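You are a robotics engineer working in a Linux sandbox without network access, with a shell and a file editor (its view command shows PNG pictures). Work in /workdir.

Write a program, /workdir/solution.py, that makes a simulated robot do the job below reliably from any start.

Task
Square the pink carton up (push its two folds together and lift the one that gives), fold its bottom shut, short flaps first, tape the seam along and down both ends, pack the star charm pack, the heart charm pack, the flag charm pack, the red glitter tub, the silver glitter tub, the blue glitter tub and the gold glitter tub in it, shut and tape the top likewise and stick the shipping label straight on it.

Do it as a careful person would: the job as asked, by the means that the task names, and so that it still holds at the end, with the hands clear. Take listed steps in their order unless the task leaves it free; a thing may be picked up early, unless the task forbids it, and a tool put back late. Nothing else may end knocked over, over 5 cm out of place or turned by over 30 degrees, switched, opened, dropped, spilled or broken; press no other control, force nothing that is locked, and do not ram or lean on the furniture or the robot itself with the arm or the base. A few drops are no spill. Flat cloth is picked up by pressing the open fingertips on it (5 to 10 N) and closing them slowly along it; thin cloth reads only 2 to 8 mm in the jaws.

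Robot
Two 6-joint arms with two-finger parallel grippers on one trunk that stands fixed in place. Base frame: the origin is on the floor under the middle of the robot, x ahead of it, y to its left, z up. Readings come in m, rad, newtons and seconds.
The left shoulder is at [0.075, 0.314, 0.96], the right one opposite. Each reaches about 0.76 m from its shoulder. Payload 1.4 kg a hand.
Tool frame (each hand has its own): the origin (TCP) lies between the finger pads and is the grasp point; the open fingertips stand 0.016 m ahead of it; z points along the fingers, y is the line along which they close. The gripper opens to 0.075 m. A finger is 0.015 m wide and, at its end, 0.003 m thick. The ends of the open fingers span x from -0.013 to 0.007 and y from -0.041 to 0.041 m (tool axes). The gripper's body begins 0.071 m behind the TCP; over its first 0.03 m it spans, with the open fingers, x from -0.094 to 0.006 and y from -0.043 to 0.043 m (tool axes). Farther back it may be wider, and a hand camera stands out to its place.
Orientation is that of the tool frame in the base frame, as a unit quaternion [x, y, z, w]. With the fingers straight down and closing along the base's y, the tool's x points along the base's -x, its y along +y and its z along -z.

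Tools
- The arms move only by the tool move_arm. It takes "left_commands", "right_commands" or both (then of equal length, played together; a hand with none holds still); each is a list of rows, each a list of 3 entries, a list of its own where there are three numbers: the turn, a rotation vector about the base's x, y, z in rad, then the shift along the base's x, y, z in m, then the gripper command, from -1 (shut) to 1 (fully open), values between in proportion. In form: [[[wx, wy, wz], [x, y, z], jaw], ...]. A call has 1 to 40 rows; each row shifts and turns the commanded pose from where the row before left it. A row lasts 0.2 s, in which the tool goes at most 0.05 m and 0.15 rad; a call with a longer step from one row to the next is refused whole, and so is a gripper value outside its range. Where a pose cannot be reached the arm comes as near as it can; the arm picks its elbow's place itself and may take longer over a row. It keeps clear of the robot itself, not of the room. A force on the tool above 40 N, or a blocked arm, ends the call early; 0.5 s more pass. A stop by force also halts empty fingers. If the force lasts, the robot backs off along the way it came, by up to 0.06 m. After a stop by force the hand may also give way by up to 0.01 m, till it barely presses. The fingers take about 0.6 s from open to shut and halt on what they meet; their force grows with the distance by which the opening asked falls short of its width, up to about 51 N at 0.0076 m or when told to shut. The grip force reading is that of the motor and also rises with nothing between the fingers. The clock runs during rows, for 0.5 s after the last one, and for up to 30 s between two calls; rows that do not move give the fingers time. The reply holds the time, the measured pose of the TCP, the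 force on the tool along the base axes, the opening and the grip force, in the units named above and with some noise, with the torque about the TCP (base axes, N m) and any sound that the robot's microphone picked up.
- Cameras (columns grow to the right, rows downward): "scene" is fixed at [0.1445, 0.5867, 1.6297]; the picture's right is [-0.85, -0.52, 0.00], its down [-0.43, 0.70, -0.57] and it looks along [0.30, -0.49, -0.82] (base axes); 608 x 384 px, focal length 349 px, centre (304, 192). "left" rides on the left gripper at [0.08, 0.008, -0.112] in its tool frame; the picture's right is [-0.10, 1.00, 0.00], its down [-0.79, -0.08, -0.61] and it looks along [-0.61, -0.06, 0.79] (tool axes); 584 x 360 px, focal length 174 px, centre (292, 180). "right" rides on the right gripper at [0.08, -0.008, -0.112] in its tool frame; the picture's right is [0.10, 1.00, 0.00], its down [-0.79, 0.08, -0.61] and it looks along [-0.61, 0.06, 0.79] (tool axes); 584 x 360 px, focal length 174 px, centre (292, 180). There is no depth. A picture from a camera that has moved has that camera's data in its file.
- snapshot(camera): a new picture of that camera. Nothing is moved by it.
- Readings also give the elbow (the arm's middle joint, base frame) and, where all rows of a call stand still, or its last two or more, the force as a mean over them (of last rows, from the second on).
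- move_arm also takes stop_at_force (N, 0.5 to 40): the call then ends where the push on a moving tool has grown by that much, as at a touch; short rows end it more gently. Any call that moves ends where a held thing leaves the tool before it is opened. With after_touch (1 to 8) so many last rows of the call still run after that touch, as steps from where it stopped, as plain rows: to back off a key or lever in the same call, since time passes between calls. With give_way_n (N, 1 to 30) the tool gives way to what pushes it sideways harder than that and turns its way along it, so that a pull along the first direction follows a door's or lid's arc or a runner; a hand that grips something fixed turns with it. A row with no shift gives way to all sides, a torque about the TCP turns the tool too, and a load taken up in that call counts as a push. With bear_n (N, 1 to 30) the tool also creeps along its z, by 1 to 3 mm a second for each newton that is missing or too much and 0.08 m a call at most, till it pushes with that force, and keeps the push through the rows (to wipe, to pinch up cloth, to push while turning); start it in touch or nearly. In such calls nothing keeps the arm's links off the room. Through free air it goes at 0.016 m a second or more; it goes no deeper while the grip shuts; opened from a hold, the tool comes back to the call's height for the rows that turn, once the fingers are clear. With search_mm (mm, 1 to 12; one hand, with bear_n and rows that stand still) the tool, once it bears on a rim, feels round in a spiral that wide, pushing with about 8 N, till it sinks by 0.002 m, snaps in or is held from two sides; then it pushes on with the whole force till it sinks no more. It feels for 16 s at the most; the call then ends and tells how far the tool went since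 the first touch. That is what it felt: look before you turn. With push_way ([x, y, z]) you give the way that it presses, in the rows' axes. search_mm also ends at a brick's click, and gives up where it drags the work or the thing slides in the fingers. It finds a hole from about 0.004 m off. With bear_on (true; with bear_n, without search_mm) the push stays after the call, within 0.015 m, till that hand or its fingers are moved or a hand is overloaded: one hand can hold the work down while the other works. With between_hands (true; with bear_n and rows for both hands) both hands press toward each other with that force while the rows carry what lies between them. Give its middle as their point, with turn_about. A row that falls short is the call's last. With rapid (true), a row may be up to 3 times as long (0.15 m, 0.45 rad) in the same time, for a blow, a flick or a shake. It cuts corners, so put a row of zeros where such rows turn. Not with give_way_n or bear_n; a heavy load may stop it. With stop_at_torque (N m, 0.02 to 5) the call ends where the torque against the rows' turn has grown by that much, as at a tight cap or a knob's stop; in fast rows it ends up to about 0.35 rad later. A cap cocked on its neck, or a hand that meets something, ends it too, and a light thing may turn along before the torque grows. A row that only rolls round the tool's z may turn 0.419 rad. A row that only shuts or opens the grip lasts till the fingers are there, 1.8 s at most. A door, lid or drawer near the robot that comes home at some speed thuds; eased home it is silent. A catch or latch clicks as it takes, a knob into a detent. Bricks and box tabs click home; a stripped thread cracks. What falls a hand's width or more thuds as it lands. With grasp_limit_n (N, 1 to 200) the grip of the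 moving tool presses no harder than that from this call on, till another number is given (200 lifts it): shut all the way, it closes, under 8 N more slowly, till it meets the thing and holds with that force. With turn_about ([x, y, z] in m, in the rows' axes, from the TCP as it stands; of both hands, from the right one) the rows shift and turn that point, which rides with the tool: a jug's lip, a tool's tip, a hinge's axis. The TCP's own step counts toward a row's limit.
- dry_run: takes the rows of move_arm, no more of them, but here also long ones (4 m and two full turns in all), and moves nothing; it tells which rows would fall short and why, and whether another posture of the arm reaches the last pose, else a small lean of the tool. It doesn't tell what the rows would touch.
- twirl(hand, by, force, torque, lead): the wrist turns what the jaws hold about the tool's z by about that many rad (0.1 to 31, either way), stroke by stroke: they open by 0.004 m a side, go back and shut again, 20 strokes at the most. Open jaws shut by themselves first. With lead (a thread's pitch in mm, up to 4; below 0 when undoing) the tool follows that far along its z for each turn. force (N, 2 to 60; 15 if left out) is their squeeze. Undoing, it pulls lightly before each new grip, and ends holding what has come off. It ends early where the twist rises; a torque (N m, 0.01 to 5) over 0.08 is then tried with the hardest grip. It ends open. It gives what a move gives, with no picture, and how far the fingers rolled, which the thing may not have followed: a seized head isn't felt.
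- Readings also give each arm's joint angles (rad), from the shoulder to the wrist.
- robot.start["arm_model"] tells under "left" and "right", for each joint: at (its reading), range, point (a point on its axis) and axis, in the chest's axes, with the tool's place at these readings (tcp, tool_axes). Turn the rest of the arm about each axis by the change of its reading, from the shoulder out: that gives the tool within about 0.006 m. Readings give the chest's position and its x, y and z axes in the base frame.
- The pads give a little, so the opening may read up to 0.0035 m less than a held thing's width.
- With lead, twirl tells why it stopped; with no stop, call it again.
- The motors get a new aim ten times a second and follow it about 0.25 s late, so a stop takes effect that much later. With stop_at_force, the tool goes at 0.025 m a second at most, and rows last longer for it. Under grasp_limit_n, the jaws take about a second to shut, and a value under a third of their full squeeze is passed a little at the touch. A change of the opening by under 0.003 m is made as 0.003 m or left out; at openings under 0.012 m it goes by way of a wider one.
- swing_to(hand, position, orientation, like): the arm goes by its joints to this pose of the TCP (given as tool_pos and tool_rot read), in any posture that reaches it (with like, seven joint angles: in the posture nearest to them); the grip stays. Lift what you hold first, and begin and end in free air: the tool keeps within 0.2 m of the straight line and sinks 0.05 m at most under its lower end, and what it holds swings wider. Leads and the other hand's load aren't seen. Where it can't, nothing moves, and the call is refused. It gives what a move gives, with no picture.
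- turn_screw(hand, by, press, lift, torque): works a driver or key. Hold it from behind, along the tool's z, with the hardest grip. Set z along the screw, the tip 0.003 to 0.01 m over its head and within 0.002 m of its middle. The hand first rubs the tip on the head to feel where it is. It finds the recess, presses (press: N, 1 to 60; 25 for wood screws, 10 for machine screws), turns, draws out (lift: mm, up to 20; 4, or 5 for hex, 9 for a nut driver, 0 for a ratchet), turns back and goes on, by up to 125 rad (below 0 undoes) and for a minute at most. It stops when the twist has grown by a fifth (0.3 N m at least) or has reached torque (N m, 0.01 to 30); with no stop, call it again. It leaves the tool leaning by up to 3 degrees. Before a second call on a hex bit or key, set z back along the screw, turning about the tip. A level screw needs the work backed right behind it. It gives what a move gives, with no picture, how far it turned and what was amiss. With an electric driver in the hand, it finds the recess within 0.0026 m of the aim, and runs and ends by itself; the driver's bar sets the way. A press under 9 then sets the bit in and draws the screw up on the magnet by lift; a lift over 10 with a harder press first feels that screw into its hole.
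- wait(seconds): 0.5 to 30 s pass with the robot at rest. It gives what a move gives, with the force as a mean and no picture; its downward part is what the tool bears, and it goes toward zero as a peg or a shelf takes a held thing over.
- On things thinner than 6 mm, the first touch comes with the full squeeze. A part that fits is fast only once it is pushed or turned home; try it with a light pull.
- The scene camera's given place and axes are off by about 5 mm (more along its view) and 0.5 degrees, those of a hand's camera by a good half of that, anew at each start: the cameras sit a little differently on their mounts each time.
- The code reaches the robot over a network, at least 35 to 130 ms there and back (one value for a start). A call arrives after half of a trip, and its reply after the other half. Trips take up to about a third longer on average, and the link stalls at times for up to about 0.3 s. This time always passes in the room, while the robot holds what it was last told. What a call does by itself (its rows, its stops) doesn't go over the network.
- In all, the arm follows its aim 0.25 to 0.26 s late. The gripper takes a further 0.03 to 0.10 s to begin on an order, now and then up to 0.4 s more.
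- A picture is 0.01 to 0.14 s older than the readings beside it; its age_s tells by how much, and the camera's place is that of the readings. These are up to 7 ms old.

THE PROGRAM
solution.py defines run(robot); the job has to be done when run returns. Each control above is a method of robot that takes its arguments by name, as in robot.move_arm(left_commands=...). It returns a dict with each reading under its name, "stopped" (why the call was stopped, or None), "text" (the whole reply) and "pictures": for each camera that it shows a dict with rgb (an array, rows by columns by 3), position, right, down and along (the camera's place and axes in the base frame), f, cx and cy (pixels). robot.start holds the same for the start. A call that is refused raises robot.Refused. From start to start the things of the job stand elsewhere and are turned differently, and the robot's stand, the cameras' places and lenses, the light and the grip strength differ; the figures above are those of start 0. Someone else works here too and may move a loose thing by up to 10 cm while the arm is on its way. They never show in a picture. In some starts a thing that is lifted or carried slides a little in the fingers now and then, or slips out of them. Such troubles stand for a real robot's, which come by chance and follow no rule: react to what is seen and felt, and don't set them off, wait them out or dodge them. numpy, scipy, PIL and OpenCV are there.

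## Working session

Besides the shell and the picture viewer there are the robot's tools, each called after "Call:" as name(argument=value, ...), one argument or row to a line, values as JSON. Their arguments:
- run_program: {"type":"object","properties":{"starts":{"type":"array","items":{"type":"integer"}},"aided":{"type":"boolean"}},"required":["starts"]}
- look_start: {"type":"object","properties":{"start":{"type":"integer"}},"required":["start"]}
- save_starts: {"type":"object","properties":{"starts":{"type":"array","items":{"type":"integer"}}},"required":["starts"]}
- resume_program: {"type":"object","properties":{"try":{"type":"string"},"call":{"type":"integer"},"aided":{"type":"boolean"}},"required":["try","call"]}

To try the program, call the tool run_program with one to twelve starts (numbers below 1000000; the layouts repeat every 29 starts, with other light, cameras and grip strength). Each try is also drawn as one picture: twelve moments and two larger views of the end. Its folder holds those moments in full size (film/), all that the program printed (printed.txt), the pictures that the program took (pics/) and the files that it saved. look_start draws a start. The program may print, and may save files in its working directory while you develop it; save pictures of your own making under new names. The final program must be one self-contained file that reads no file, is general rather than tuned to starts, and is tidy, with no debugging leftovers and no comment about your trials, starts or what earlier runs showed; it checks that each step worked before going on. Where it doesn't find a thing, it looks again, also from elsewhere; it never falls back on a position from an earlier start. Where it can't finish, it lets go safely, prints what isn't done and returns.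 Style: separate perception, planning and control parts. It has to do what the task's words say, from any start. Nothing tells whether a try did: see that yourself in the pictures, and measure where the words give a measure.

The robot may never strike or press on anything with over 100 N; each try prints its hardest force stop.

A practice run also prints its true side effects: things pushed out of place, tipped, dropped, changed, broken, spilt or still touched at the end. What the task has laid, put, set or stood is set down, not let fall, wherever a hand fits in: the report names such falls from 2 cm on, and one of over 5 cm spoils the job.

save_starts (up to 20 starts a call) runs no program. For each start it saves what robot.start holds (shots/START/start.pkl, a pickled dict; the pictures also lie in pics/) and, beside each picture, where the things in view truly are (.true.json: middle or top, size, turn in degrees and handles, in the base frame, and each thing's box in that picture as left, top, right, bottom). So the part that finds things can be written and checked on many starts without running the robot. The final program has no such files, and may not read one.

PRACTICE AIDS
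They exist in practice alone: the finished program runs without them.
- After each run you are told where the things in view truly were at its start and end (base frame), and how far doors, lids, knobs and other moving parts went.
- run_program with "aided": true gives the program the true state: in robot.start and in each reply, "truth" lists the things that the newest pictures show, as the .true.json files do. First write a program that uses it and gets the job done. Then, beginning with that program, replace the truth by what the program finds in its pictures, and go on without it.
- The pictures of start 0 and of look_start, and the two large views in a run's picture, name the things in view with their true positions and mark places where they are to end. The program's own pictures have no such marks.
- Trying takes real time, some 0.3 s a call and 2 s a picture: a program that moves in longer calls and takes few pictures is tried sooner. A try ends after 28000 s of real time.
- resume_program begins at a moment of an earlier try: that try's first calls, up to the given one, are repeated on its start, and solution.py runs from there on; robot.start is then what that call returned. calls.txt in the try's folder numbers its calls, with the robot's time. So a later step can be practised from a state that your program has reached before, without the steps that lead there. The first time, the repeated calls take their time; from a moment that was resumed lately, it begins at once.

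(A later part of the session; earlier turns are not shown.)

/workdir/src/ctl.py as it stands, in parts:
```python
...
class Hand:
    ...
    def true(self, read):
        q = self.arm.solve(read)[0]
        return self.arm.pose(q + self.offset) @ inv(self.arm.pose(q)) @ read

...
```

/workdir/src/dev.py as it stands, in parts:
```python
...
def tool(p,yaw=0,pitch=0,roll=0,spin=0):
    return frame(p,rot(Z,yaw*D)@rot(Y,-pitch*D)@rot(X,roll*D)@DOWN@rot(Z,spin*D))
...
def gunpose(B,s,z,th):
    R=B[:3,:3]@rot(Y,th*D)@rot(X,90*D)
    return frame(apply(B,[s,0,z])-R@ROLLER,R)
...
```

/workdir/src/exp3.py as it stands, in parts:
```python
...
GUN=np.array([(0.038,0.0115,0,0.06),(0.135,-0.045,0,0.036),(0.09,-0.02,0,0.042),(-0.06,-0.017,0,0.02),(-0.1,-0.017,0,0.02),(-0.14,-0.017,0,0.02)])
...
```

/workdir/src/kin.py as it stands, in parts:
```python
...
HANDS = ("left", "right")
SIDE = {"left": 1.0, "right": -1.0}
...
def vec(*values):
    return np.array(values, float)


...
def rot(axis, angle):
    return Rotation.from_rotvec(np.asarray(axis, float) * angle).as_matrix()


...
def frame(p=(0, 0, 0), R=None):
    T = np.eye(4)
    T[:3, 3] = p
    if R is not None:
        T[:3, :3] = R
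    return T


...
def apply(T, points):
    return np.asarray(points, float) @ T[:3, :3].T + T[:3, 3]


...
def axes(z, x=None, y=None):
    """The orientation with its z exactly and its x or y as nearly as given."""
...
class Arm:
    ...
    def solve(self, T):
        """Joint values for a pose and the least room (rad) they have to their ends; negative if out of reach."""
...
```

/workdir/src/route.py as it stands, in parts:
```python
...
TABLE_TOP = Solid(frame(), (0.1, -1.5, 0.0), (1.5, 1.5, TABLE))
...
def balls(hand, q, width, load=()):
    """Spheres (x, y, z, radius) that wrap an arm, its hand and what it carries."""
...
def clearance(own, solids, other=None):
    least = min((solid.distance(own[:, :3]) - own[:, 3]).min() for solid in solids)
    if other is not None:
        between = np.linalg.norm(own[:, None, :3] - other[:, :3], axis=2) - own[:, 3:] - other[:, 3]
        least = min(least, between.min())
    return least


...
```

View /workdir/v/a.png

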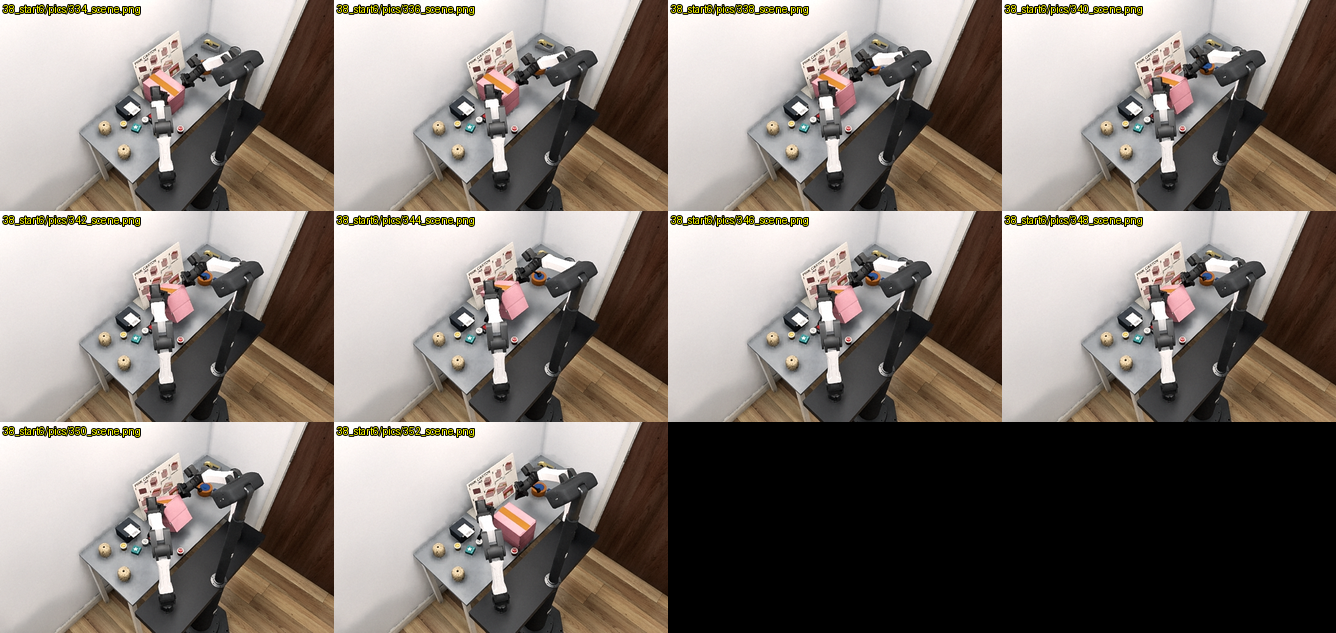

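```bash
cd /workdir; cat vk.py | head -40; cat > t4.py <<'E'
import sys; sys.path.insert(0,'src')
from kin import *
from route import *
import vk, itertools
D=np.pi/180
def poses(h,c,lam,spin,p0,dl,yaw=-90):
    s=SIDE[h]; out=[]
    Rb=rot(Z,(yaw+90)*D)
    for k,(dx,z) in zip((0,0.3,0.65,1,1),((-0.02,0.85),(-0.02,0.88),(-0.01,0.9),(0,0.89),(0.01,0.83))):
        n=s*Y; R0=axes(-n*np.sin(lam*D)-Z*np.cos(lam*D),x=-X)@rot(Z,spin*D)
        R=Rb@rot(Y,-(p0-dl*k)*D)@R0
        p=vec(*c,0)+Rb@vec(dx,s*0.113,z)
        out.append(frame(p-R@vec(0,0,0.016),R))
    return out
for dl in (70,90,-70,-90):
  for h in HANDS:
    res=[]
    for lam,spin,p0 in itertools.product((35,42,50,58,66),(0,180),range(-40,121,10)):
        T=np.array([P for c in ((0.42,-0.12),(0.47,-0.12),(0.42,-0.18),(0.47,-0.18)) for P in poses(h,c,lam,spin,p0,dl)])
        q,room,r=vk.solve(h,T)
        if room.min()>0:
            cl=min(clearance(balls(h,qq,0),[TABLE_TOP]) for qq in q)
            res.append((round(room.min(),2),lam,spin,p0,round(cl,3),round(r.min(),2)))
    print(dl,h,sorted(res)[::-1][:5])
E
python3 t4.py
```

```text
import sys; sys.path.insert(0,'/workdir/src')
from dev import *
def solve(hand,T):
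    a=ARMS[hand]; R=T[...,:3,:3]; w=T[...,:3,3]-R@a.TCP-a.base
    hd=np.arctan2(w[...,1],w[...,0]); c,s=np.cos(hd),np.sin(hd)
    N=R@a.AHEAD.T
    M0=c[...,None]*N[...,0,:]+s[...,None]*N[...,1,:]; M1=-s[...,None]*N[...,0,:]+c[...,None]*N[...,1,:]; M2=N[...,2,:]
    p=np.arctan2(-M2[...,0],M0[...,0]); yaw=np.arcsin(np.clip(M1[...,0],-1,1)); roll=np.arctan2(-M1[...,2],M1[...,1])
    p=np.where(p<-np.pi/2,p+2*np.pi,p)
    rr=np.hypot(w[...,0],w[...,1]); r=rr-0.02-a.WRIST*np.cos(p); h=w[...,2]+a.WRIST*np.sin(p)
    cs=(r*r+h*h-a.UPPER**2-a.FORE**2)/(2*a.UPPER*a.FORE); b=np.arccos(np.clip(cs,-1,1))
    q2=np.arctan2(r,h)-np.arctan2(a.FORE*np.sin(b),a.UPPER+a.FORE*np.cos(b)); q3=b+a.FORE_TILT
    q=np.stack([a.sign*hd,q2,q3,p-q2-q3+np.pi/2,np.pi/2-a.sign*yaw,a.sign*roll],-1)
    room=np.minimum(np.minimum((q-a.LOW).min(-1),(a.HIGH-q).min(-1)),b-0.1)
    return q,np.where(cs<1,room,-0.1-(cs-1)),rr
70 left [(np.float64(0.52), 50, 0, 60, np.float64(0.053), np.float64(0.31)), (np.float64(0.48), 58, 0, 50, np.float64(0.064), np.float64(0.33)), (np.float64(0.45), 58, 0, 60, np.float64(0.045), np.float64(0.32)), (np.float64(0.38), 66, 0, 60, np.float64(0.037), np.float64(0.33)), (np.float64(0.38), 66, 0, 50, np.float64(0.053), np.float64(0.34))]
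70 right [(np.float64(0.12), 35, 0, 70, np.float64(0.041), np.float64(0.22)), (np.float64(0.08), 50, 0, 80, np.float64(0.015), np.float64(0.24)), (np.float64(0.06), 42, 0, 70, np.float64(0.038), np.float64(0.23)), (np.float64(0.05), 58, 0, 80, np.float64(0.012), np.float64(0.27))]
90 left [(np.float64(0.33), 66, 0, 60, np.float64(0.037), np.float64(0.33)), (np.float64(0.28), 66, 0, 50, np.float64(0.046), np.float64(0.34)), (np.float64(0.21), 58, 0, 70, np.float64(0.028), np.float64(0.31)), (np.float64(0.19), 66, 0, 70, np.float64(0.022), np.float64(0.32)), (np.float64(0.0), 42, 0, 80, np.float64(0.017), np.float64(0.28))]
90 right []
-70 left [(np.float64(0.58), 42, 0, -10, np.float64(0.04), np.float64(0.32)), (np.float64(0.53), 50, 0, -20, np.float64(0.054), np.float64(0.34)), (np.float64(0.5), 58, 0, -20, np.float64(0.044), np.float64(0.35)), (np.float64(0.5), 50, 0, -10, np.float64(0.033), np.float64(0.33)), (np.float64(0.45), 58, 0, -10, np.float64(0.025), np.float64(0.34))]
-70 right [(np.float64(0.29), 35, 0, 0, np.float64(0.021), np.float64(0.24)), (np.float64(0.26), 42, 0, 0, np.float64(0.018), np.float64(0.25)), (np.float64(0.17), 50, 0, 0, np.float64(0.013), np.float64(0.27)), (np.float64(0.07), 58, 0, 10, np.float64(-0.008), np.float64(0.29)), (np.float64(0.06), 35, 0, -10, np.float64(0.045), np.float64(0.26))]
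-90 left [(np.float64(0.44), 58, 0, -30, np.float64(0.025), np.float64(0.34)), (np.float64(0.33), 66, 0, -30, np.float64(0.017), np.float64(0.35)), (np.float64(0.28), 66, 0, -40, np.float64(0.033), np.float64(0.36)), (np.float64(0.26), 58, 0, -40, np.float64(0.044), np.float64(0.35)), (np.float64(0.25), 50, 0, -20, np.float64(0.013), np.float64(0.31))]
-90 right []
```

```bash
cd /workdir; cat >> t4.py <<'E'
print()
for yaw in (-120,-105,-90,-70):
 for dl in (70,-70):
  o=[]
  for h in HANDS:
    res=[(0,)]
    for lam,spin,p0 in itertools.product((35,42,50,58,66),(0,),range(-40,121,10)):
        T=np.array([P for c in ((0.42,-0.12),(0.47,-0.12),(0.42,-0.18),(0.47,-0.18)) for P in poses(h,c,lam,spin,p0,dl,yaw)])
        q,room,r=vk.solve(h,T)
        if room.min()>0:
            cl=min(clearance(balls(h,qq,0),[TABLE_TOP]) for qq in q)
            if cl>0.02: res.append((float(round(room.min(),2)),lam,p0,float(round(cl,3)),float(round(r.min(),2))))
    o.append(sorted(res)[::-1][:2])
  print(yaw,dl,o)
E
python3 t4.py | tail -8
```

```text
-120 70 [[(0,)], [(0.2, 66, 30, 0.046, 0.21), (0.2, 58, 30, 0.057, 0.2)]]
-120 -70 [[(0,)], [(0.3, 58, -40, 0.077, 0.22), (0.3, 50, -40, 0.085, 0.22)]]
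-105 70 [[(0,)], [(0.2, 58, 60, 0.045, 0.22), (0.17, 66, 60, 0.037, 0.24)]]
-105 -70 [[(0,)], [(0.32, 58, -10, 0.025, 0.24), (0.25, 50, -10, 0.033, 0.22)]]
-90 70 [[(0.52, 50, 60, 0.053, 0.31), (0.48, 58, 50, 0.064, 0.33)], [(0.12, 35, 70, 0.041, 0.22), (0.06, 42, 70, 0.038, 0.23)]]
-90 -70 [[(0.58, 42, -10, 0.04, 0.32), (0.53, 50, -20, 0.054, 0.34)], [(0.29, 35, 0, 0.021, 0.24), (0.06, 35, -10, 0.045, 0.26)]]
-70 70 [[(0.64, 35, 50, 0.085, 0.31), (0.62, 42, 40, 0.08, 0.31)], [(0,)]]
-70 -70 [[(0.74, 35, -30, 0.086, 0.33), (0.66, 42, -30, 0.085, 0.32)], [(0,)]]
```

```bash
cd /workdir; cat > t4.py <<'E'
import sys; sys.path.insert(0,'src')
from kin import *
from route import *
import vk, itertools
D=np.pi/180
def poses(h,c,lam,spin,p0,dl,yaw=-90):
    s=SIDE[h]; out=[]
    Rb=rot(Z,(yaw+90)*D)
    for k,(dx,z) in zip((0,0.5,1,1),((0.01,0.885),(0.0,0.91),(-0.02,0.9),(0.045,0.80))):
        n=s*Y; R0=axes(-n*np.sin(lam*D)-Z*np.cos(lam*D),x=-X)@rot(Z,spin*D)
        R=Rb@rot(Y,-(p0-dl*k)*D)@R0
        p=vec(*c,0)+Rb@vec(dx,s*0.113,z)
        out.append(frame(p-R@vec(0,0,0.016),R))
    return out
for cs in (((0.42,-0.12),(0.42,-0.17)),((0.48,-0.12),(0.48,-0.17))):
 for yaw in (-95,-85,-70,-55,-38):
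  for dl in (0,40):
   o=[]
   for h in HANDS:
    res=[(0,)]
    for lam,spin,p0 in itertools.product((33,42,50),(0,),range(-20,101,10)):
        T=np.array([P for c in cs for P in poses(h,c,lam,spin,p0,dl,yaw)[:4 if dl else 2]])
        q,room,r=vk.solve(h,T)
        if room.min()>0:
            cl=min(clearance(balls(h,qq,0),[TABLE_TOP]) for qq in q)
            if cl>0.015: res.append((float(round(room.min(),2)),lam,p0,float(round(r.min(),2))))
    o.append(sorted(res)[::-1][:2])
   print(cs[0][0],yaw,dl,o)
E
python3 t4.py; cat t2.py | head -50
```

```text
0.42 -95 0 [[(1.22, 33, 30, 0.4), (1.06, 33, 40, 0.37)], [(0.88, 33, 30, 0.3), (0.76, 33, 20, 0.33)]]
0.42 -95 40 [[(0.87, 42, 50, 0.36), (0.78, 33, 50, 0.36)], [(0.55, 42, 50, 0.28), (0.53, 33, 50, 0.26)]]
0.42 -85 0 [[(1.12, 33, 20, 0.39), (1.1, 42, 20, 0.38)], [(0.82, 33, 30, 0.34), (0.76, 33, 40, 0.32)]]
0.42 -85 40 [[(0.86, 42, 40, 0.35), (0.82, 42, 30, 0.37)], [(0.54, 33, 60, 0.28), (0.46, 42, 60, 0.3)]]
0.42 -70 0 [[(1.04, 33, 20, 0.36), (1.0, 42, 10, 0.35)], [(0.68, 33, 40, 0.37), (0.58, 33, 50, 0.35)]]
0.42 -70 40 [[(0.91, 33, 30, 0.35), (0.85, 33, 40, 0.34)], [(0.37, 33, 70, 0.33), (0.34, 33, 60, 0.34)]]
0.42 -55 0 [[(0.82, 33, 40, 0.34), (0.77, 42, 20, 0.32)], [(0.49, 33, 50, 0.41), (0.4, 33, 60, 0.4)]]
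0.42 -55 40 [[(0.66, 42, 60, 0.32), (0.66, 42, 50, 0.32)], [(0.19, 33, 70, 0.39), (0.12, 33, 80, 0.38)]]
0.42 -38 0 [[(0.63, 50, 40, 0.32), (0.55, 50, 50, 0.33)], [(0,)]]
0.42 -38 40 [[(0.41, 50, 60, 0.3), (0.33, 50, 50, 0.29)], [(0,)]]
0.48 -95 0 [[(1.24, 33, 40, 0.43), (1.13, 33, 50, 0.4)], [(0.9, 33, 30, 0.36), (0.88, 33, 40, 0.34)]]
0.48 -95 40 [[(0.73, 50, 60, 0.41), (0.72, 33, 70, 0.38)], [(0.63, 42, 60, 0.32), (0.6, 33, 60, 0.3)]]
0.48 -85 0 [[(1.21, 33, 30, 0.42), (1.17, 33, 40, 0.4)], [(0.78, 33, 40, 0.38), (0.77, 33, 30, 0.4)]]
0.48 -85 40 [[(0.88, 33, 60, 0.37), (0.85, 42, 60, 0.37)], [(0.62, 33, 70, 0.32), (0.57, 33, 60, 0.34)]]
0.48 -70 0 [[(1.16, 33, 30, 0.39), (1.14, 42, 20, 0.39)], [(0.65, 33, 40, 0.43), (0.59, 33, 50, 0.41)]]
0.48 -70 40 [[(0.93, 42, 40, 0.37), (0.93, 33, 50, 0.37)], [(0.41, 33, 70, 0.39), (0.33, 33, 80, 0.37)]]
0.48 -55 0 [[(0.94, 42, 30, 0.36), (0.94, 33, 40, 0.37)], [(0.41, 33, 60, 0.45), (0.36, 33, 50, 0.47)]]
0.48 -55 40 [[(0.79, 42, 60, 0.35), (0.74, 42, 50, 0.35)], [(0.15, 33, 80, 0.44), (0.06, 33, 90, 0.43)]]
0.48 -38 0 [[(0.77, 50, 40, 0.35), (0.66, 50, 30, 0.35)], [(0,)]]
0.48 -38 40 [[(0.52, 50, 60, 0.34), (0.45, 42, 60, 0.36)], [(0,)]]
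import sys; sys.path.insert(0,'/workdir/src')
from exp3 import *; import vk
e=LONG/2+0.002; r=0.01
P=[(e+r,-0.045,72),(e+r,0,76),(e,r,70),(0.04,r,68),(-0.04,r,55),(-e,r,42),(-e-r-0.01,0,38),(-e-r,-0.05,38),(-e-r,-0.05,62)]
def room(x,y,phi,GT):
    T=np.array([gunpose(frame([x,y,rim],rot(Z,phi*D)),*p)@GT for rim in (0.919,0.847) for p in P])
    q,rm,rr=vk.solve('right',T); return rm,q,T
if __name__=='__main__':
  for name,yaw,gams in (('normal',0,(0,15,30)),('reversed',180,(-20,0,20))):
    for gam in gams:
        GT=tool([-0.055,-.017,-.008],yaw=yaw,pitch=gam); print(name,gam,' cols: (x,y)=',[(x,y) for x in (.42,.46,.5) for y in (-.1,-.2)])
        for phi in (20,10,0,-10,-20,-30,-45,-60):
            print('%4d'%phi,' '.join('%5.2f/%5.2f'%(lambda rm:(min(rm[:4].min(),rm[9:13].min()),min(rm[4:9].min(),rm[13:].min())))(room(x,y,phi,GT)[0]) for x in (.42,.46,.5) for y in (-.1,-.2)))
```

```bash
cd /workdir; cat > t2b.py <<'E'
from t2 import *
for gam in (-30,-20,0):
    GT=tool([-0.055,-.017,-.008],yaw=180,pitch=gam); print(gam,' cols: (x,y)=',[(x,y) for x in (.42,.46,.5) for y in (-.1,-.2)])
    for phi in (-30,-38,-45,-52,-60,-70,-80,-90):
        print('%4d'%phi,' '.join('%5.2f/%5.2f'%(lambda rm:(min(rm[:4].min(),rm[9:13].min()),min(rm[4:9].min(),rm[13:].min())))(room(x,y,phi,GT)[0]) for x in (.42,.46,.5) for y in (-.1,-.2)))
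E
python3 t2b.py
```

```text
-30  cols: (x,y)= [(0.42, -0.1), (0.42, -0.2), (0.46, -0.1), (0.46, -0.2), (0.5, -0.1), (0.5, -0.2)]
 -30  0.87/ 0.54  0.66/ 0.20  0.77/ 0.53  0.61/ 0.19  0.43/ 0.55  0.30/ 0.21
 -38  0.96/ 0.54  0.80/ 0.38  0.91/ 0.64  0.77/ 0.36  0.66/ 0.74  0.60/ 0.39
 -45  0.98/ 0.48  0.89/ 0.50  0.98/ 0.57  0.87/ 0.54  0.81/ 0.65  0.77/ 0.57
 -52  0.92/ 0.43  0.88/ 0.45  1.03/ 0.50  0.95/ 0.55  0.92/ 0.57  0.91/ 0.65
 -60  0.87/ 0.37  0.84/ 0.41  1.02/ 0.43  0.98/ 0.48  1.02/ 0.49  0.99/ 0.56
 -70  0.83/-0.19  0.77/ 0.35  0.97/-0.17  0.90/ 0.41  1.03/-0.20  1.05/ 0.47
 -80  0.82/-0.72  0.72/ 0.31  0.91/-0.71  0.85/ 0.35  0.94/-0.75  1.00/ 0.34
 -90  0.69/-1.29  0.70/-0.41  0.75/-1.32  0.83/-0.44  0.79/-1.38  0.97/-0.52
-20  cols: (x,y)= [(0.42, -0.1), (0.42, -0.2), (0.46, -0.1), (0.46, -0.2), (0.5, -0.1), (0.5, -0.2)]
 -30  0.75/ 0.37  0.52/ 0.03  0.74/ 0.37  0.54/ 0.03  0.73/ 0.41  0.55/ 0.07
 -38  0.82/ 0.54  0.63/ 0.19  0.87/ 0.58  0.64/ 0.20  0.86/ 0.61  0.66/ 0.24
 -45  0.81/ 0.57  0.73/ 0.35  0.93/ 0.67  0.75/ 0.37  0.98/ 0.77  0.76/ 0.41
 -52  0.76/ 0.50  0.71/ 0.47  0.91/ 0.59  0.82/ 0.53  1.06/ 0.68  0.88/ 0.59
 -60  0.70/ 0.42  0.68/ 0.47  0.84/ 0.50  0.81/ 0.57  1.00/ 0.58  0.94/ 0.67
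 -70  0.65/ 0.34  0.60/ 0.39  0.78/ 0.40  0.74/ 0.47  0.93/ 0.47  0.89/ 0.55
 -80  0.63/-0.15  0.55/ 0.31  0.75/-0.17  0.67/ 0.38  0.90/-0.24  0.82/ 0.44
 -90  0.64/-0.67  0.52/ 0.25  0.73/-0.68  0.64/ 0.30  0.79/-0.75  0.78/ 0.30
0  cols: (x,y)= [(0.42, -0.1), (0.42, -0.2), (0.46, -0.1), (0.46, -0.2), (0.5, -0.1), (0.5, -0.2)]
 -30  0.52/-0.02  0.26/-0.25  0.52/-0.01  0.28/-0.19  0.52/ 0.02  0.30/-0.12
 -38  0.53/ 0.07  0.38/-0.11  0.58/ 0.08  0.41/-0.09  0.64/ 0.11  0.43/-0.06
 -45  0.51/ 0.15  0.45/-0.04  0.55/ 0.17  0.52/-0.02  0.60/ 0.19  0.55/ 0.01
 -52  0.50/ 0.23  0.42/ 0.03  0.53/ 0.25  0.53/ 0.06  0.57/ 0.28  0.58/ 0.09
 -60  0.44/ 0.33  0.39/ 0.12  0.51/ 0.36  0.51/ 0.15  0.55/ 0.39  0.55/ 0.19
 -70  0.37/ 0.46  0.34/ 0.24  0.50/ 0.50  0.49/ 0.27  0.53/ 0.54  0.52/ 0.31
 -80  0.32/ 0.45  0.26/ 0.36  0.46/ 0.53  0.40/ 0.40  0.52/ 0.60  0.51/ 0.45
 -90  0.31/ 0.35  0.21/ 0.43  0.44/ 0.41  0.34/ 0.51  0.51/ 0.38  0.49/ 0.58
```

```bash
cd /workdir; cat > t5.py <<'E'
from t2 import *
import itertools
GT=tool([-0.055,-.017,-.008],yaw=180,pitch=-20)
load=np.column_stack([apply(inv(GT),GUN[:,:3]),GUN[:,3]])
END=[(-0.07,r,45),(-e,r,40),(-e-r-0.01,0,38),(-e-r,-0.05,38),(-e-r,-0.05,62)]
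START=[(e+r+0.02,-0.045,72),(e+r,0,76),(e,r,70),(0.05,r,70)]
def search(phi,path,cands,cs):
    res=[]; obs={}
    for c in cs:
        B=frame(c,rot(Z,phi*D))
        obs[c]=np.vstack([balls('right',ARMS['right'].solve(gunpose(B,*p)@GT)[0],0.023,load) for p in path])
    T=np.array([[frame(c,rot(Z,phi*D))@tip([t,y,0],yaw=yw,pitch=p,spin=sp) for c in cs] for t,y,yw,p,sp in cands])
    q,rm,_=vk.solve('left',T); rm=rm.min(1)
    for i in np.where(rm>0.25)[0]:
        cl=1
        for j,c in enumerate(cs):
            own=balls('left',q[i,j],0)
            cl=min(cl,(np.linalg.norm(own[:,None,:3]-obs[c][:,:3],axis=2)-own[:,3:]-obs[c][:,3]).min(),(own[:5,2]-own[:5,3]).min()-c[2]+0.015)
        res.append((float(round(cl,3)),float(round(rm[i],2)),cands[i]))
    return sorted(res)[::-1][:3]
if __name__=='__main__':
  cs=[(x,y,z) for x,y in ((0.42,-0.12),(0.49,-0.12),(0.45,-0.18)) for z in (0.919,0.847)]
  for phi in (-30,-40,-50,-60):
    print(phi,'end',search(phi,END,list(itertools.product((-0.05,0,0.05),(0.055,),(-110,-90,-70,-50,-30),(20,32,44),(-40,0,40))),cs))
    print(phi,'start',search(phi,START,list(itertools.product((-0.075,),(0,),(-45,-30,-15,0),(32,44),(0,))),cs))
E
time python3 t5.py
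```

```text
-30 end [(0.012, 0.81, (-0.05, 0.055, -50, 44, -40)), (0.004, 0.46, (0, 0.055, -50, 44, 0)), (-0.001, 0.35, (-0.05, 0.055, -50, 32, -40))]
-30 start [(0.055, 0.7, (-0.075, 0, -15, 32, 0)), (0.055, 0.7, (-0.075, 0, -30, 32, 0)), (0.055, 0.64, (-0.075, 0, -45, 32, 0))]
-40 end [(0.012, 0.41, (-0.05, 0.055, -50, 44, -40)), (-0.006, 0.9, (-0.05, 0.055, -30, 44, -40)), (-0.008, 0.43, (0, 0.055, -30, 44, -40))]
-40 start [(0.055, 0.74, (-0.075, 0, -15, 32, 0)), (0.055, 0.72, (-0.075, 0, 0, 32, 0)), (0.055, 0.7, (-0.075, 0, -30, 32, 0))]
-50 end [(-0.017, 0.59, (-0.05, 0.055, -30, 44, -40)), (-0.031, 0.75, (-0.05, 0.055, -30, 44, 0)), (-0.041, 0.57, (0, 0.055, -30, 44, 40))]
-50 start [(0.055, 0.76, (-0.075, 0, 0, 32, 0)), (0.055, 0.73, (-0.075, 0, -15, 32, 0)), (0.055, 0.62, (-0.075, 0, -30, 32, 0))]
-60 end [(-0.048, 0.47, (-0.05, 0.055, -30, 44, 40)), (-0.052, 0.34, (-0.05, 0.055, -30, 44, 0)), (-0.063, 0.29, (-0.05, 0.055, -30, 32, 40))]
-60 start [(0.055, 0.73, (-0.075, 0, 0, 32, 0)), (0.055, 0.65, (-0.075, 0, -15, 32, 0)), (0.055, 0.45, (-0.075, 0, -30, 32, 0))]
real	0m0.609s
user	0m0.744s
sys	0m0.045s
```

```bash
cd /workdir; cat > t5b.py <<'E'
import t5
from t5 import *
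G2=np.array([(0.038+0.028*np.cos(a),0.0115+0.028*np.sin(a),0,0.034) for a in np.arange(6)*np.pi/3]+[(0.135,-0.045,0,0.034),(0.1,-0.025,0,0.036)]+[(x,-0.017,0,0.018) for x in (-0.04,-0.065,-0.09,-0.115,-0.14)])
END=[(-e+0.01,r,42),(-e-r-0.01,0,38),(-e-r,-0.05,38),(-e-r,-0.05,62)]
for gam in (-20,-32,-42):
  t5.GT=GT=tool([-0.055,-.017,-.008],yaw=180,pitch=gam); t5.load=np.column_stack([apply(inv(GT),G2[:,:3]),G2[:,3]])
  for y in (-0.1,-0.15,-0.2):
    cs=[(x,y,z) for x in (0.42,0.49) for z in (0.919,0.847)]
    for phi in (-20,-30,-40):
        rm=min(room(x,y,phi,GT)[0].min() for x in (0.42,0.49))
        print(gam,y,phi,'room %.2f'%rm,search(phi,END,list(itertools.product((-0.06,-0.02,0.02),(0.055,),(-90,-70,-55,-40),(24,34,44),(-60,-30,0))),cs)[:2])
E
time python3 t5b.py
```

```text
-20 -0.1 -20 room 0.13 [(0.04, 0.81, (-0.02, 0.055, -55, 44, -60)), (0.04, 0.45, (-0.02, 0.055, -55, 34, -60))]
-20 -0.1 -30 room 0.37 [(0.04, 0.42, (-0.02, 0.055, -55, 44, -60)), (0.034, 0.83, (-0.02, 0.055, -40, 44, -30))]
-20 -0.1 -40 room 0.57 [(0.03, 0.37, (-0.06, 0.055, -55, 44, -60)), (0.021, 0.46, (-0.06, 0.055, -55, 44, -30))]
-20 -0.15 -20 room -0.01 [(0.04, 0.61, (-0.02, 0.055, -55, 44, -60)), (0.034, 0.84, (-0.02, 0.055, -40, 44, -30))]
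-20 -0.15 -30 room 0.19 [(0.034, 0.61, (-0.02, 0.055, -40, 44, -30)), (0.03, 0.66, (-0.06, 0.055, -55, 44, -60))]
-20 -0.15 -40 room 0.42 [(0.017, 0.7, (-0.06, 0.055, -40, 44, -30)), (0.017, 0.68, (-0.06, 0.055, -40, 44, -60))]
-20 -0.2 -20 room -0.07 [(0.04, 0.26, (-0.02, 0.055, -55, 44, -60)), (0.034, 0.56, (-0.02, 0.055, -40, 44, -30))]
-20 -0.2 -30 room 0.03 [(0.03, 0.37, (-0.06, 0.055, -55, 44, -60)), (0.021, 0.39, (-0.06, 0.055, -55, 44, -30))]
-20 -0.2 -40 room 0.23 [(0.017, 0.41, (-0.06, 0.055, -40, 44, -30)), (0.017, 0.41, (-0.06, 0.055, -40, 44, -60))]
-32 -0.1 -20 room -0.14 [(0.04, 0.81, (-0.02, 0.055, -55, 44, -60)), (0.04, 0.45, (-0.02, 0.055, -55, 34, -60))]
-32 -0.1 -30 room 0.46 [(0.04, 0.42, (-0.02, 0.055, -55, 44, -60)), (0.034, 0.83, (-0.02, 0.055, -40, 44, -30))]
-32 -0.1 -40 room 0.51 [(0.03, 0.37, (-0.06, 0.055, -55, 44, -60)), (0.021, 0.46, (-0.06, 0.055, -55, 44, -30))]
-32 -0.15 -20 room -0.16 [(0.04, 0.61, (-0.02, 0.055, -55, 44, -60)), (0.034, 0.84, (-0.02, 0.055, -40, 44, -30))]
-32 -0.15 -30 room 0.39 [(0.034, 0.61, (-0.02, 0.055, -40, 44, -30)), (0.03, 0.66, (-0.06, 0.055, -55, 44, -60))]
-32 -0.15 -40 room 0.51 [(0.017, 0.7, (-0.06, 0.055, -40, 44, -30)), (0.017, 0.68, (-0.06, 0.055, -40, 44, -60))]
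-32 -0.2 -20 room -0.22 [(0.04, 0.26, (-0.02, 0.055, -55, 44, -60)), (0.034, 0.56, (-0.02, 0.055, -40, 44, -30))]
-32 -0.2 -30 room 0.23 [(0.03, 0.37, (-0.06, 0.055, -55, 44, -60)), (0.021, 0.39, (-0.06, 0.055, -55, 44, -30))]
-32 -0.2 -40 room 0.46 [(0.017, 0.41, (-0.06, 0.055, -40, 44, -30)), (0.017, 0.41, (-0.06, 0.055, -40, 44, -60))]
-42 -0.1 -20 room -0.35 [(0.04, 0.81, (-0.02, 0.055, -55, 44, -60)), (0.04, 0.45, (-0.02, 0.055, -55, 34, -60))]
-42 -0.1 -30 room -0.18 [(0.04, 0.42, (-0.02, 0.055, -55, 44, -60)), (0.034, 0.83, (-0.02, 0.055, -40, 44, -30))]
-42 -0.1 -40 room 0.26 [(0.028, 0.37, (-0.06, 0.055, -55, 44, -60)), (0.021, 0.46, (-0.06, 0.055, -55, 44, -30))]
-42 -0.15 -20 room -0.34 [(0.04, 0.61, (-0.02, 0.055, -55, 44, -60)), (0.034, 0.84, (-0.02, 0.055, -40, 44, -30))]
-42 -0.15 -30 room -0.17 [(0.034, 0.61, (-0.02, 0.055, -40, 44, -30)), (0.03, 0.66, (-0.06, 0.055, -55, 44, -60))]
-42 -0.15 -40 room 0.31 [(0.017, 0.7, (-0.06, 0.055, -40, 44, -30)), (0.017, 0.68, (-0.06, 0.055, -40, 44, -60))]
-42 -0.2 -20 room -0.37 [(0.04, 0.26, (-0.02, 0.055, -55, 44, -60)), (0.034, 0.56, (-0.02, 0.055, -40, 44, -30))]
-42 -0.2 -30 room -0.19 [(0.03, 0.37, (-0.06, 0.055, -55, 44, -60)), (0.021, 0.39, (-0.06, 0.055, -55, 44, -30))]
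-42 -0.2 -40 room 0.26 [(0.017, 0.41, (-0.06, 0.055, -40, 44, -30)), (0.017, 0.41, (-0.06, 0.055, -40, 44, -60))]
real	0m1.481s
user	0m1.585s
sys	0m0.039s
```

```bash
cd /workdir
cat src/vis.py; cat calib3.py
```

```text
import cv2
from kin import *


class View:
    """A picture with the pose of the camera that took it."""

    def __init__(self, picture, pose=None):
        self.rgb = np.asarray(picture["rgb"], np.float32)
        self.f, self.centre = picture["f"], vec(picture["cx"] - 0.5, picture["cy"] - 0.5)
        self.given = frame(picture["position"], axes(picture["along"], x=picture["right"]))
        self.pose = self.given if pose is None else pose
        self.size = vec(self.rgb.shape[1], self.rgb.shape[0])
        self.cache = {}

    def project(self, points, pose=None):
        c = apply(inv(self.pose if pose is None else pose), points)
        return c[..., :2] / np.maximum(c[..., 2:], 1e-3) * self.f + self.centre

    def rays(self, pixels, pose=None):
        c = (np.asarray(pixels, float) - self.centre) / self.f
        return np.concatenate([c, np.ones(c.shape[:-1] + (1,))], -1) @ (self.pose if pose is None else pose)[:3, :3].T

    def on_level(self, pixels, height):
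        d = self.rays(pixels)
        return self.pose[:3, 3] + d * (height - self.pose[2, 3]) / d[..., 2:]

    def inside(self, pixels, border=1.0):
        return ((pixels >= border) & (pixels <= self.size - 1 - border)).all(-1)


def sample(image, pixels):
    flat = np.asarray(pixels, np.float32).reshape(-1, 2)
    columns = 1024
    padded = np.resize(flat, (-(-len(flat) // columns) * columns, 2)).reshape(-1, columns, 2)
    values = cv2.remap(image, padded[..., 0], padded[..., 1], cv2.INTER_LINEAR, borderMode=cv2.BORDER_REPLICATE)
    return values.reshape((-1,) + image.shape[2:])[:len(flat)].reshape(np.shape(pixels)[:-1] + image.shape[2:])


def balanced(view):
    """The picture with its colour cast taken out, judged by the grey table and walls."""
    if "balanced" not in view.cache:
        few = view.rgb[::3, ::3].reshape(-1, 3)
        log = np.log(few + 4)
        a, b = log[:, 0] - log[:, 1], log[:, 2] - log[:, 1]
        grey = (few[:, 1] > 50) & (few.max(1) < 250) & (abs(a) < 0.13) & (abs(b) < 0.2)
        cast = vec(np.median(a[grey]), 0, np.median(b[grey])) if grey.sum() > 300 else np.zeros(3)
        view.cache["balanced"] = (view.rgb * np.exp(-cast)).astype(np.float32)
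    return view.cache["balanced"]


def chroma(view):
    """Log ratios of red and of blue to green, and the brightness."""
    if "chroma" not in view.cache:
        rgb = cv2.GaussianBlur(balanced(view), (0, 0), 0.7)
        log = np.log(rgb + 4)
        view.cache["chroma"] = log[..., 0] - log[..., 1], log[..., 2] - log[..., 1], rgb.mean(2)
    return view.cache["chroma"]


def pink(view):
    """Where the carton's colour is, and a measure of it that mixes linearly across an edge."""
    if "pink" not in view.cache:
        a, b, light = chroma(view)
        rgb = cv2.GaussianBlur(balanced(view), (0, 0), 0.7)
        mask = (a > 0.15) & (a < 0.85) & (b > -0.06) & (b < 0.35) & (light > 22)
        amount = rgb[..., 0] - 1.8 * rgb[..., 1] + 0.8 * rgb[..., 2]
        view.cache["pink"] = mask.astype(np.float32), amount
    return view.cache["pink"]


def blocked(origin, directions, poses, halves, reach=np.inf):
    """For each ray, whether it meets one of the boxes before it has gone `reach` times its direction."""
    o = np.einsum("bji,bj->bi", poses[:, :3, :3], origin - poses[:, :3, 3])[:, None]
    d = np.einsum("bji,nj->bni", poses[:, :3, :3], directions)
    d = np.where(abs(d) < 1e-9, 1e-9, d)
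    t0, t1 = (-halves[:, None] - o) / d, (halves[:, None] - o) / d
    near, far = np.minimum(t0, t1).max(2), np.maximum(t0, t1).min(2)
    return ((near < far) & (far > 0) & (near < reach)).any(0)


def outline(view, camera, poses, halves, spacing=0.008):
    """Points on the outline of a set of boxes: their box, their place in it, and the outward normal in the picture."""
    eye, owners, places, alongs = camera[:3, 3], [], [], []
    for index, (T, half) in enumerate(zip(poses, halves)):
        e = T[:3, :3].T @ (eye - T[:3, 3])
        for k in range(3):
            if half[k] < 0.004:
                continue
            i, j = (k + 1) % 3, (k + 2) % 3
            count = max(2, int(2 * half[k] / spacing))
            for si in (-1, 1):
                for sj in (-1, 1):
                    if (si * e[i] > half[i]) != (sj * e[j] > half[j]):
                        p = np.zeros((count, 3))
                        p[:, i], p[:, j] = si * half[i], sj * half[j]
                        p[:, k] = np.linspace(-1, 1, count) * (half[k] - 0.003)
                        owners.append(np.full(count, index))
                        places.append(p)
                        alongs.append(np.tile(T[:3, k], (count, 1)))
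    owners, places, alongs = np.concatenate(owners), np.concatenate(places), np.concatenate(alongs)
    points = placed(poses, owners, places)
    pixels = view.project(points, camera)
    keep = view.inside(pixels, 3) & ((points - eye) @ camera[:3, 2] > 0.02)
    owners, places, alongs, points, pixels = (v[keep] for v in (owners, places, alongs, points, pixels))
    tangent = view.project(points + 1e-3 * alongs, camera) - pixels
    normal = tangent[:, ::-1] * vec(1, -1) / np.maximum(np.linalg.norm(tangent, axis=1, keepdims=True), 1e-9)
    plus = blocked(eye, view.rays(pixels + 0.15 * normal, camera), poses, halves)
    minus = blocked(eye, view.rays(pixels - 0.15 * normal, camera), poses, halves)
    normal = np.where(plus[:, None], -normal, normal)
    keep = (plus != minus) & ~blocked(eye, view.rays(pixels + 3 * normal, camera), poses, halves)
    return owners[keep], places[keep], normal[keep]


def placed(poses, owners, places):
    return np.einsum("nij,nj->ni", poses[owners, :3, :3], places) + poses[owners, :3, 3]


def own_hand(view, pixels, opening):
    """Which pixels of a hand's camera show the gripper that carries it."""
    u, v = abs(pixels[..., 0] - 292), pixels[..., 1]
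    tip = 640 * opening
    finger = (v > 150) & (u > tip - 12) & (u < tip + 12 + (v - 150) * (0.6 + 5.5 * opening))
    return np.where(v > 238, u < 110 + 450 * opening, finger)


def find_edges(view, layer, pixels, normals, reach, hidden=None):
    """Offsets along the normals to where the layer's colour ends, and which of them were found."""
    mask, amount = layer
    steps = np.arange(-reach - 3, reach + 3.01, 0.5)
    lines = pixels[:, None] + steps[None, :, None] * normals[:, None]
    inside, level = sample(mask, lines), sample(amount, lines)
    free = view.inside(lines)
    if hidden is not None:
        free &= ~hidden(lines)
    slope = level[:, 5:-7] - level[:, 7:-5]
    fits = (inside[:, :-12] > 0.5) & (inside[:, 3:-9] > 0.5) & (inside[:, 12:] < 0.5) & free[:, :-12] & free[:, 12:]
    fits &= (slope >= level[:, 4:-8] - level[:, 6:-6]) & (slope >= level[:, 6:-6] - level[:, 8:-4]) & (slope > 2.5)
    score = np.where(fits, slope * np.exp(-0.5 * (steps[6:-6] / (0.7 * reach)) ** 2), 0)
    best = score.argmax(1)
    rows = np.arange(len(pixels))
    before, at, after = (level[rows, best + 5 + k] - level[rows, best + 7 + k] for k in (-1, 0, 1))
    fine = 0.5 * (before - after) / np.minimum(before - 2 * at + after, -1e-6)
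    return steps[6:-6][best] + 0.5 * np.clip(fine, -1, 1), score[rows, best] > 0
from calib2 import *
g=geo(G0)
good=[]
for d in data:
    cam,s=free(d,g); d['cam']=cam
    E=inv(d['v'].given)@cam
    if np.mean(abs(s.fun))<0.45 and len(s.fun)>80 and np.linalg.norm(E[:3,3])<0.03: good.append(d)
print(len(good),len(data))
keys=sorted({(d['run'],d['h']) for d in good})
def unpack(x): return x[:7],x[7:13],x[13:19],x[19:].reshape(len(keys),12)
def per(x,d,g):
    _,k,b,P=unpack(x); p=P[keys.index((d['run'],d['h']))]
    q=d['q']+p[:6]+k*d['tau']+b*np.tanh(d['tau']/TAU0)
    return res(d,ARMS[d['h']].pose(q)@d['M']@frame(p[6:9],rot(p[9:],1)),g)
import scipy.linalg
for TAU0 in (0.02,0.1):
  x=np.r_[G0,np.zeros(12+12*len(keys))]
  sig=np.r_[[0.002]*6,1e-5,[0.02]*6,[0.02]*6,np.tile([0.03]*6+[0.003]*3+[0.005]*3,len(keys))]; x0=x.copy()
  for it in range(7):
    H=np.diag(1/sig**2)*4; gr=(x-x0)/sig**2*4; R=[]
    gs=[geo(x[:7]+np.eye(8)[i,:7]*1e-6) for i in range(8)]
    for d in good:
        r=per(x,d,gs[7]); k=keys.index((d['run'],d['h'])); idx=list(range(19))+list(range(19+12*k,31+12*k))
        J=np.array([(per(x+np.eye(len(x))[i]*1e-6,d,gs[min(i,7)])-r)/1e-6 for i in idx]).T
        W=1/(1+(r/(0.7 if it>1 else 5))**2); H[np.ix_(idx,idx)]+=J.T@(J*W[:,None]); gr[idx]+=J.T@(W*r); R.append(np.mean(abs(r)))
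    x=x-np.linalg.solve(H,gr)
  G,k,b,P=unpack(x)
  print(TAU0,np.mean(R),np.round(np.percentile(R,[50,90,100]),2)); print('geo',G*1e3,'k deg/Nm',k/D,'b',b/D)
  for kk,p in zip(keys,P): print(kk,np.round(p[:6]/D,1),np.round(p[6:9]*1e3,1),np.round(p[9:]/D,2))
print(np.percentile([d['tau'] for d in good],[0,50,100],axis=0))
```

```bash
cd /workdir; cat calib2.py | head -40; time python3 calib3.py 2>&1 | tail -16; cat lay.py; python3 -c "
import json
d=json.load(open('shots/6/pics/000_scene.true.json'))
for t in (d if isinstance(d,list) else d['things']): print({k:v for k,v in t.items() if k!='box'})" | cut -c1-230
```

```text
from calib import *
from scipy.optimize import least_squares
def jaxes(arm,q):
    sh,el,pi,ce,T=arm.links(q)
    R=rot(Z,arm.sign*q[0]); y=R@Y
    a5=-arm.sign*np.cross(unit(ce-pi),y)
    return [arm.base,sh,el,pi,ce,ce],[arm.sign*Z,y,y,y,a5,arm.sign*T[:3,2]],(sh,el,pi,ce,T)
def grav(arm,q,cx=-0.04):
    P,A,(sh,el,pi,ce,T)=jaxes(arm,q)
    M=[(1,1.3,(sh+el)/2),(2,1.0,(el+pi)/2),(3,0.4,(pi+ce)/2),(4,0.35,ce),(5,0.65,apply(T,[cx,0,-0.09]))]
    return np.array([sum(np.dot(A[j],np.cross(c-P[j],-9.81*m*Z)) for k,m,c in M if k>=j) for j in range(6)])
def geo(g):
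    # g: long flap end, short flap end, left y wall, right y wall, flap inset, z top, z left
    le,se,yl,yr,ins,dz,th=g
    B=[([0,(yl-0.04)/2,0.008+dz],[0.048,(yl+0.04)/2,th]),([0,(yr-0.04)/2,0.011+dz],[0.05,(-0.04-yr)/2,th]),([0,0,0.002],[0.05,yl,th]),([0,(yr-0.11)/2,0.004],[0.048,(-0.11-yr)/2,th])]
    for s in(-1,1):
        for k,(p,h) in enumerate(B[:4]):
            e=se if k in(0,3) else le
            B+=[([s*(e+0.05)/2,p[1],p[2]],[(e-0.05)/2,h[1]-ins,th])]
    return np.array([frame(p) for p,h in B]),np.array([h for p,h in B])
G0=np.array([0.1265,0.1225,0.109,-0.26,0.003,0,0.0018])
RUNS=(('006_start10',(0.525,-0.135)),('006_start39',(0.525,-0.135)),('006_start6',(0.425,-0.185)))
if not os.path.exists('corr.pkl'):
    data=[]
    for run,c in RUNS:
        C=frame([*c,TABLE]); poses,halves=geo(G0); poses=C@poses
        for f in sorted(glob.glob(f'runs/{run}/s0*.pkl')):
            d=pickle.load(open(f,'rb')); h=d['camera']
            if h=='scene': continue
            v=View(d); cam=fitcam(v,poses,halves,0)[0]
            o,pl,n=outline(v,cam,poses,halves,0.01); px=v.project(placed(poses,o,pl),cam)
            off,ok=find_edges(v,pink(v),px,n,2,lambda l:own_hand(v,l,0))
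            T=frame(d['now'][h+'_tool_pos'],Rotation.from_quat(d['now'][h+'_tool_rot']).as_matrix())
            q=np.delete(d['now'][h+'_joint angles'],2); v.rgb=None; v.cache={}
            data.append(dict(run=run,h=h,C=C,v=v,cam=cam,o=o[ok],pl=(pl/halves[o])[ok],n=n[ok],tgt=(px+n*off[:,None])[ok],q=q,M=inv(ARMS[h].pose(q))@v.given,tau=grav(ARMS[h],q)))
    pickle.dump(data,open('corr.pkl','wb'))
data=pickle.load(open('corr.pkl','rb'))
def res(d,cam,g):
    poses,halves=g
    return ((d['v'].project(apply(d['C'],placed(poses,d['o'],d['pl']*halves[d['o']])),cam)-d['tgt'])*d['n']).sum(1)
('006_start10', 'right') [ 0.1 -0.5 -0.   1.   0.9 -2.9] [-0.3 -1.7 -9.5] [-0.15 -0.05 -0.15]
('006_start39', 'left') [-0.5  0.8 -0.8  2.6 -0.6  0.3] [-0.8  1.2 -1.5] [-0.11 -0.05 -0.05]
('006_start39', 'right') [ 0.  -0.5  0.3  0.7  0.7 -2.7] [-0.8 -3.4  1.6] [-0.32 -0.28 -0.29]
('006_start6', 'left') [-0.8  1.9 -1.1  3.1 -0.6  1.2] [-1.3 -1.2 -1.2] [0.   0.08 0.05]
('006_start6', 'right') [-1.   0.6 -1.4  3.  -2.9 -0.8] [ 0.2 -9.3  0.5] [-0.34  0.16  0.11]
0.1 0.6462678856854305 [0.58 1.05 2.16]
geo [ 128.0628  123.958   110.3889 -264.2886    3.9245   -3.3068    1.7992] k deg/Nm [ 0.     -0.0735  0.1504  0.109  -0.1547  0.0548] b [ 0.      1.4125 -1.7634  0.1015  0.15    0.5886]
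('006_start10', 'left') [-0.4  0.9 -1.   2.6 -0.6  0.6] [-0.  -2.9 -1.3] [-0.14  0.1   0.06]
('006_start10', 'right') [ 0.1 -0.5 -0.   1.   0.9 -2.9] [-0.3 -1.7 -9.5] [-0.15 -0.05 -0.15]
('006_start39', 'left') [-0.5  0.8 -0.8  2.6 -0.6  0.3] [-0.7  1.4 -1.6] [-0.1  -0.05 -0.04]
('006_start39', 'right') [ 0.  -0.6  0.3  0.6  0.7 -2.7] [-0.7 -3.3  1.6] [-0.31 -0.28 -0.3 ]
('006_start6', 'left') [-0.8  1.9 -1.1  3.1 -0.6  1.2] [-1.3 -1.1 -1.2] [0.02 0.08 0.05]
('006_start6', 'right') [-1.   0.6 -1.3  2.9 -2.9 -0.8] [ 0.3 -9.3  0.6] [-0.35  0.15  0.1 ]
[[ 0.      2.6171  2.1129 -0.8607 -0.4031 -0.0234]
 [ 0.      5.7022  4.7827  0.2451  0.2924 -0.0006]
 [ 0.     10.2976  5.8006  1.1126  0.453   0.0237]]
import sys,json,glob; sys.path.insert(0,'/workdir/src')
from dev import *
def layout(i):
    T={}
    for f in glob.glob(f'/workdir/shots/{i}/pics/*.true.json'):
        for t in json.load(open(f))['things']: T[t['name']]=t
    ins=T['pink carton inside']; C=frame(ins['top'][:2]+[TABLE],rot(Z,(ins['yaw']+90)*D))@frame([0.045,0,0])
    return T,C
if __name__=='__main__':
  for i in range(29):
    T,C=layout(i)
    it=sorted([tuple(np.round(apply(inv(C),t['centre'])[:2]*1e3).astype(int)-[0,110]) for k,t in T.items() if 'tub' in k or 'pack' in k],key=lambda p:p[1])
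    al=np.array([t['centre'] for k,t in T.items() if 'tub' in k or 'pack' in k])
    print(i,np.round(C[:2,3],3),T['pink carton inside']['yaw']+90,'near',[(int(a),int(b)) for a,b in it[:3]],'items x',al[:,0].min(),al[:,0].max(),'y',al[:,1].min(),al[:,1].max(),'reach %.2f'%np.hypot(al[:,0]-.06,al[:,1]-.3).max())
{'name': 'pink carton', 'centre': [0.425, -0.185, 0.742], 'size': [0.22, 0.101, 0.004], 'yaw': -90.0, 'tilt': 0, 'foot_top_z': [0.74, 0.743]}
{'name': 'star charm pack', 'centre': [0.478, 0.131, 0.753], 'size': [0.05, 0.05, 0.026], 'yaw': -69.0, 'tilt': 0, 'foot_top_z': [0.74, 0.766]}
{'name': 'pink carton inside', 'top': [0.38, -0.185, 0.818], 'size': [0.208, 0.138], 'yaw': -90.0}
{'name': 'heart charm pack', 'centre': [0.355, 0.06, 0.753], 'size': [0.05, 0.05, 0.026], 'yaw': -59.0, 'tilt': 0, 'foot_top_z': [0.74, 0.766]}
{'name': 'flag charm pack', 'centre': [0.457, -0.022, 0.753], 'size': [0.05, 0.05, 0.026], 'yaw': -179.0, 'tilt': 0, 'foot_top_z': [0.74, 0.766]}
{'name': 'red glitter tub', 'centre': [0.265, -0.044, 0.758], 'size': [0.04, 0.04, 0.036], 'yaw': -135.0, 'tilt': 0, 'foot_top_z': [0.74, 0.776]}
{'name': 'silver glitter tub', 'centre': [0.473, 0.048, 0.758], 'size': [0.04, 0.04, 0.036], 'yaw': -3.0, 'tilt': 0, 'foot_top_z': [0.74, 0.776]}
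{'name': 'blue glitter tub', 'centre': [0.278, 0.086, 0.758], 'size': [0.04, 0.04, 0.036], 'yaw': 88.0, 'tilt': 0, 'foot_top_z': [0.74, 0.776]}
{'name': 'gold glitter tub', 'centre': [0.552, 0.169, 0.758], 'size': [0.04, 0.04, 0.036], 'yaw': 70.0, 'tilt': 0, 'foot_top_z': [0.74, 0.776]}
{'name': 'shipping label', 'centre': [0.573, 0.07, 0.815], 'size': [0.06, 0.09, 0.0], 'yaw': -90.0, 'tilt': 0, 'foot_top_z': [0.814, 0.816]}
{'name': 'pink carton left bottom flap', 'centre': [0.34, -0.15, 0.748], 'handles': [[0.31, -0.174, 0.749]], 'moves': 'turns', 'axis': [0.0, -1.0, 0.03], 'pivot': [0.378, -0.15, 0.748], 'now': 0.0, 'shut_open': [90.0, 0.0]}
{'name': 'pink carton front bottom flap', 'centre': [0.336, -0.185, 0.742], 'handles': [[0.306, -0.149, 0.742]], 'moves': 'turns', 'axis': [0.0, 1.0, 0.0], 'pivot': [0.374, -0.185, 0.742], 'now': 0.0, 'shut_open': [90.0, 0.0]}
{'name': 'pink carton left wall', 'centre': [0.425, -0.15, 0.748], 'moves': 'turns', 'axis': [-1.0, 0.0, 0.0], 'pivot': [0.425, -0.225, 0.749], 'now': 2.0, 'shut_open': [90.0, 0.0]}
{'name': 'pink carton back bottom flap', 'centre': [0.336, -0.335, 0.751], 'handles': [[0.306, -0.371, 0.751]], 'moves': 'turns', 'axis': [0.0, -1.0, 0.0], 'pivot': [0.374, -0.335, 0.751], 'now': 0.0, 'shut_open': [90.0, 0.0]}
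{'name': 'pink carton left top flap', 'centre': [0.51, -0.15, 0.748], 'handles': [[0.54, -0.15, 0.748]], 'moves': 'turns', 'axis': [0.0, 1.0, -0.03], 'pivot': [0.472, -0.15, 0.748], 'now': 0.0, 'shut_open': [90.0, 0.0]}
{'name': 'pink carton back wall', 'centre': [0.425, -0.335, 0.751], 'moves': 'turns', 'axis': [-1.0, 0.0, 0.0], 'pivot': [0.425, -0.445, 0.749], 'now': 178.0, 'shut_open': [90.0, 0.0]}
real	0m9.239s
user	0m8.659s
sys	0m0.265s
```

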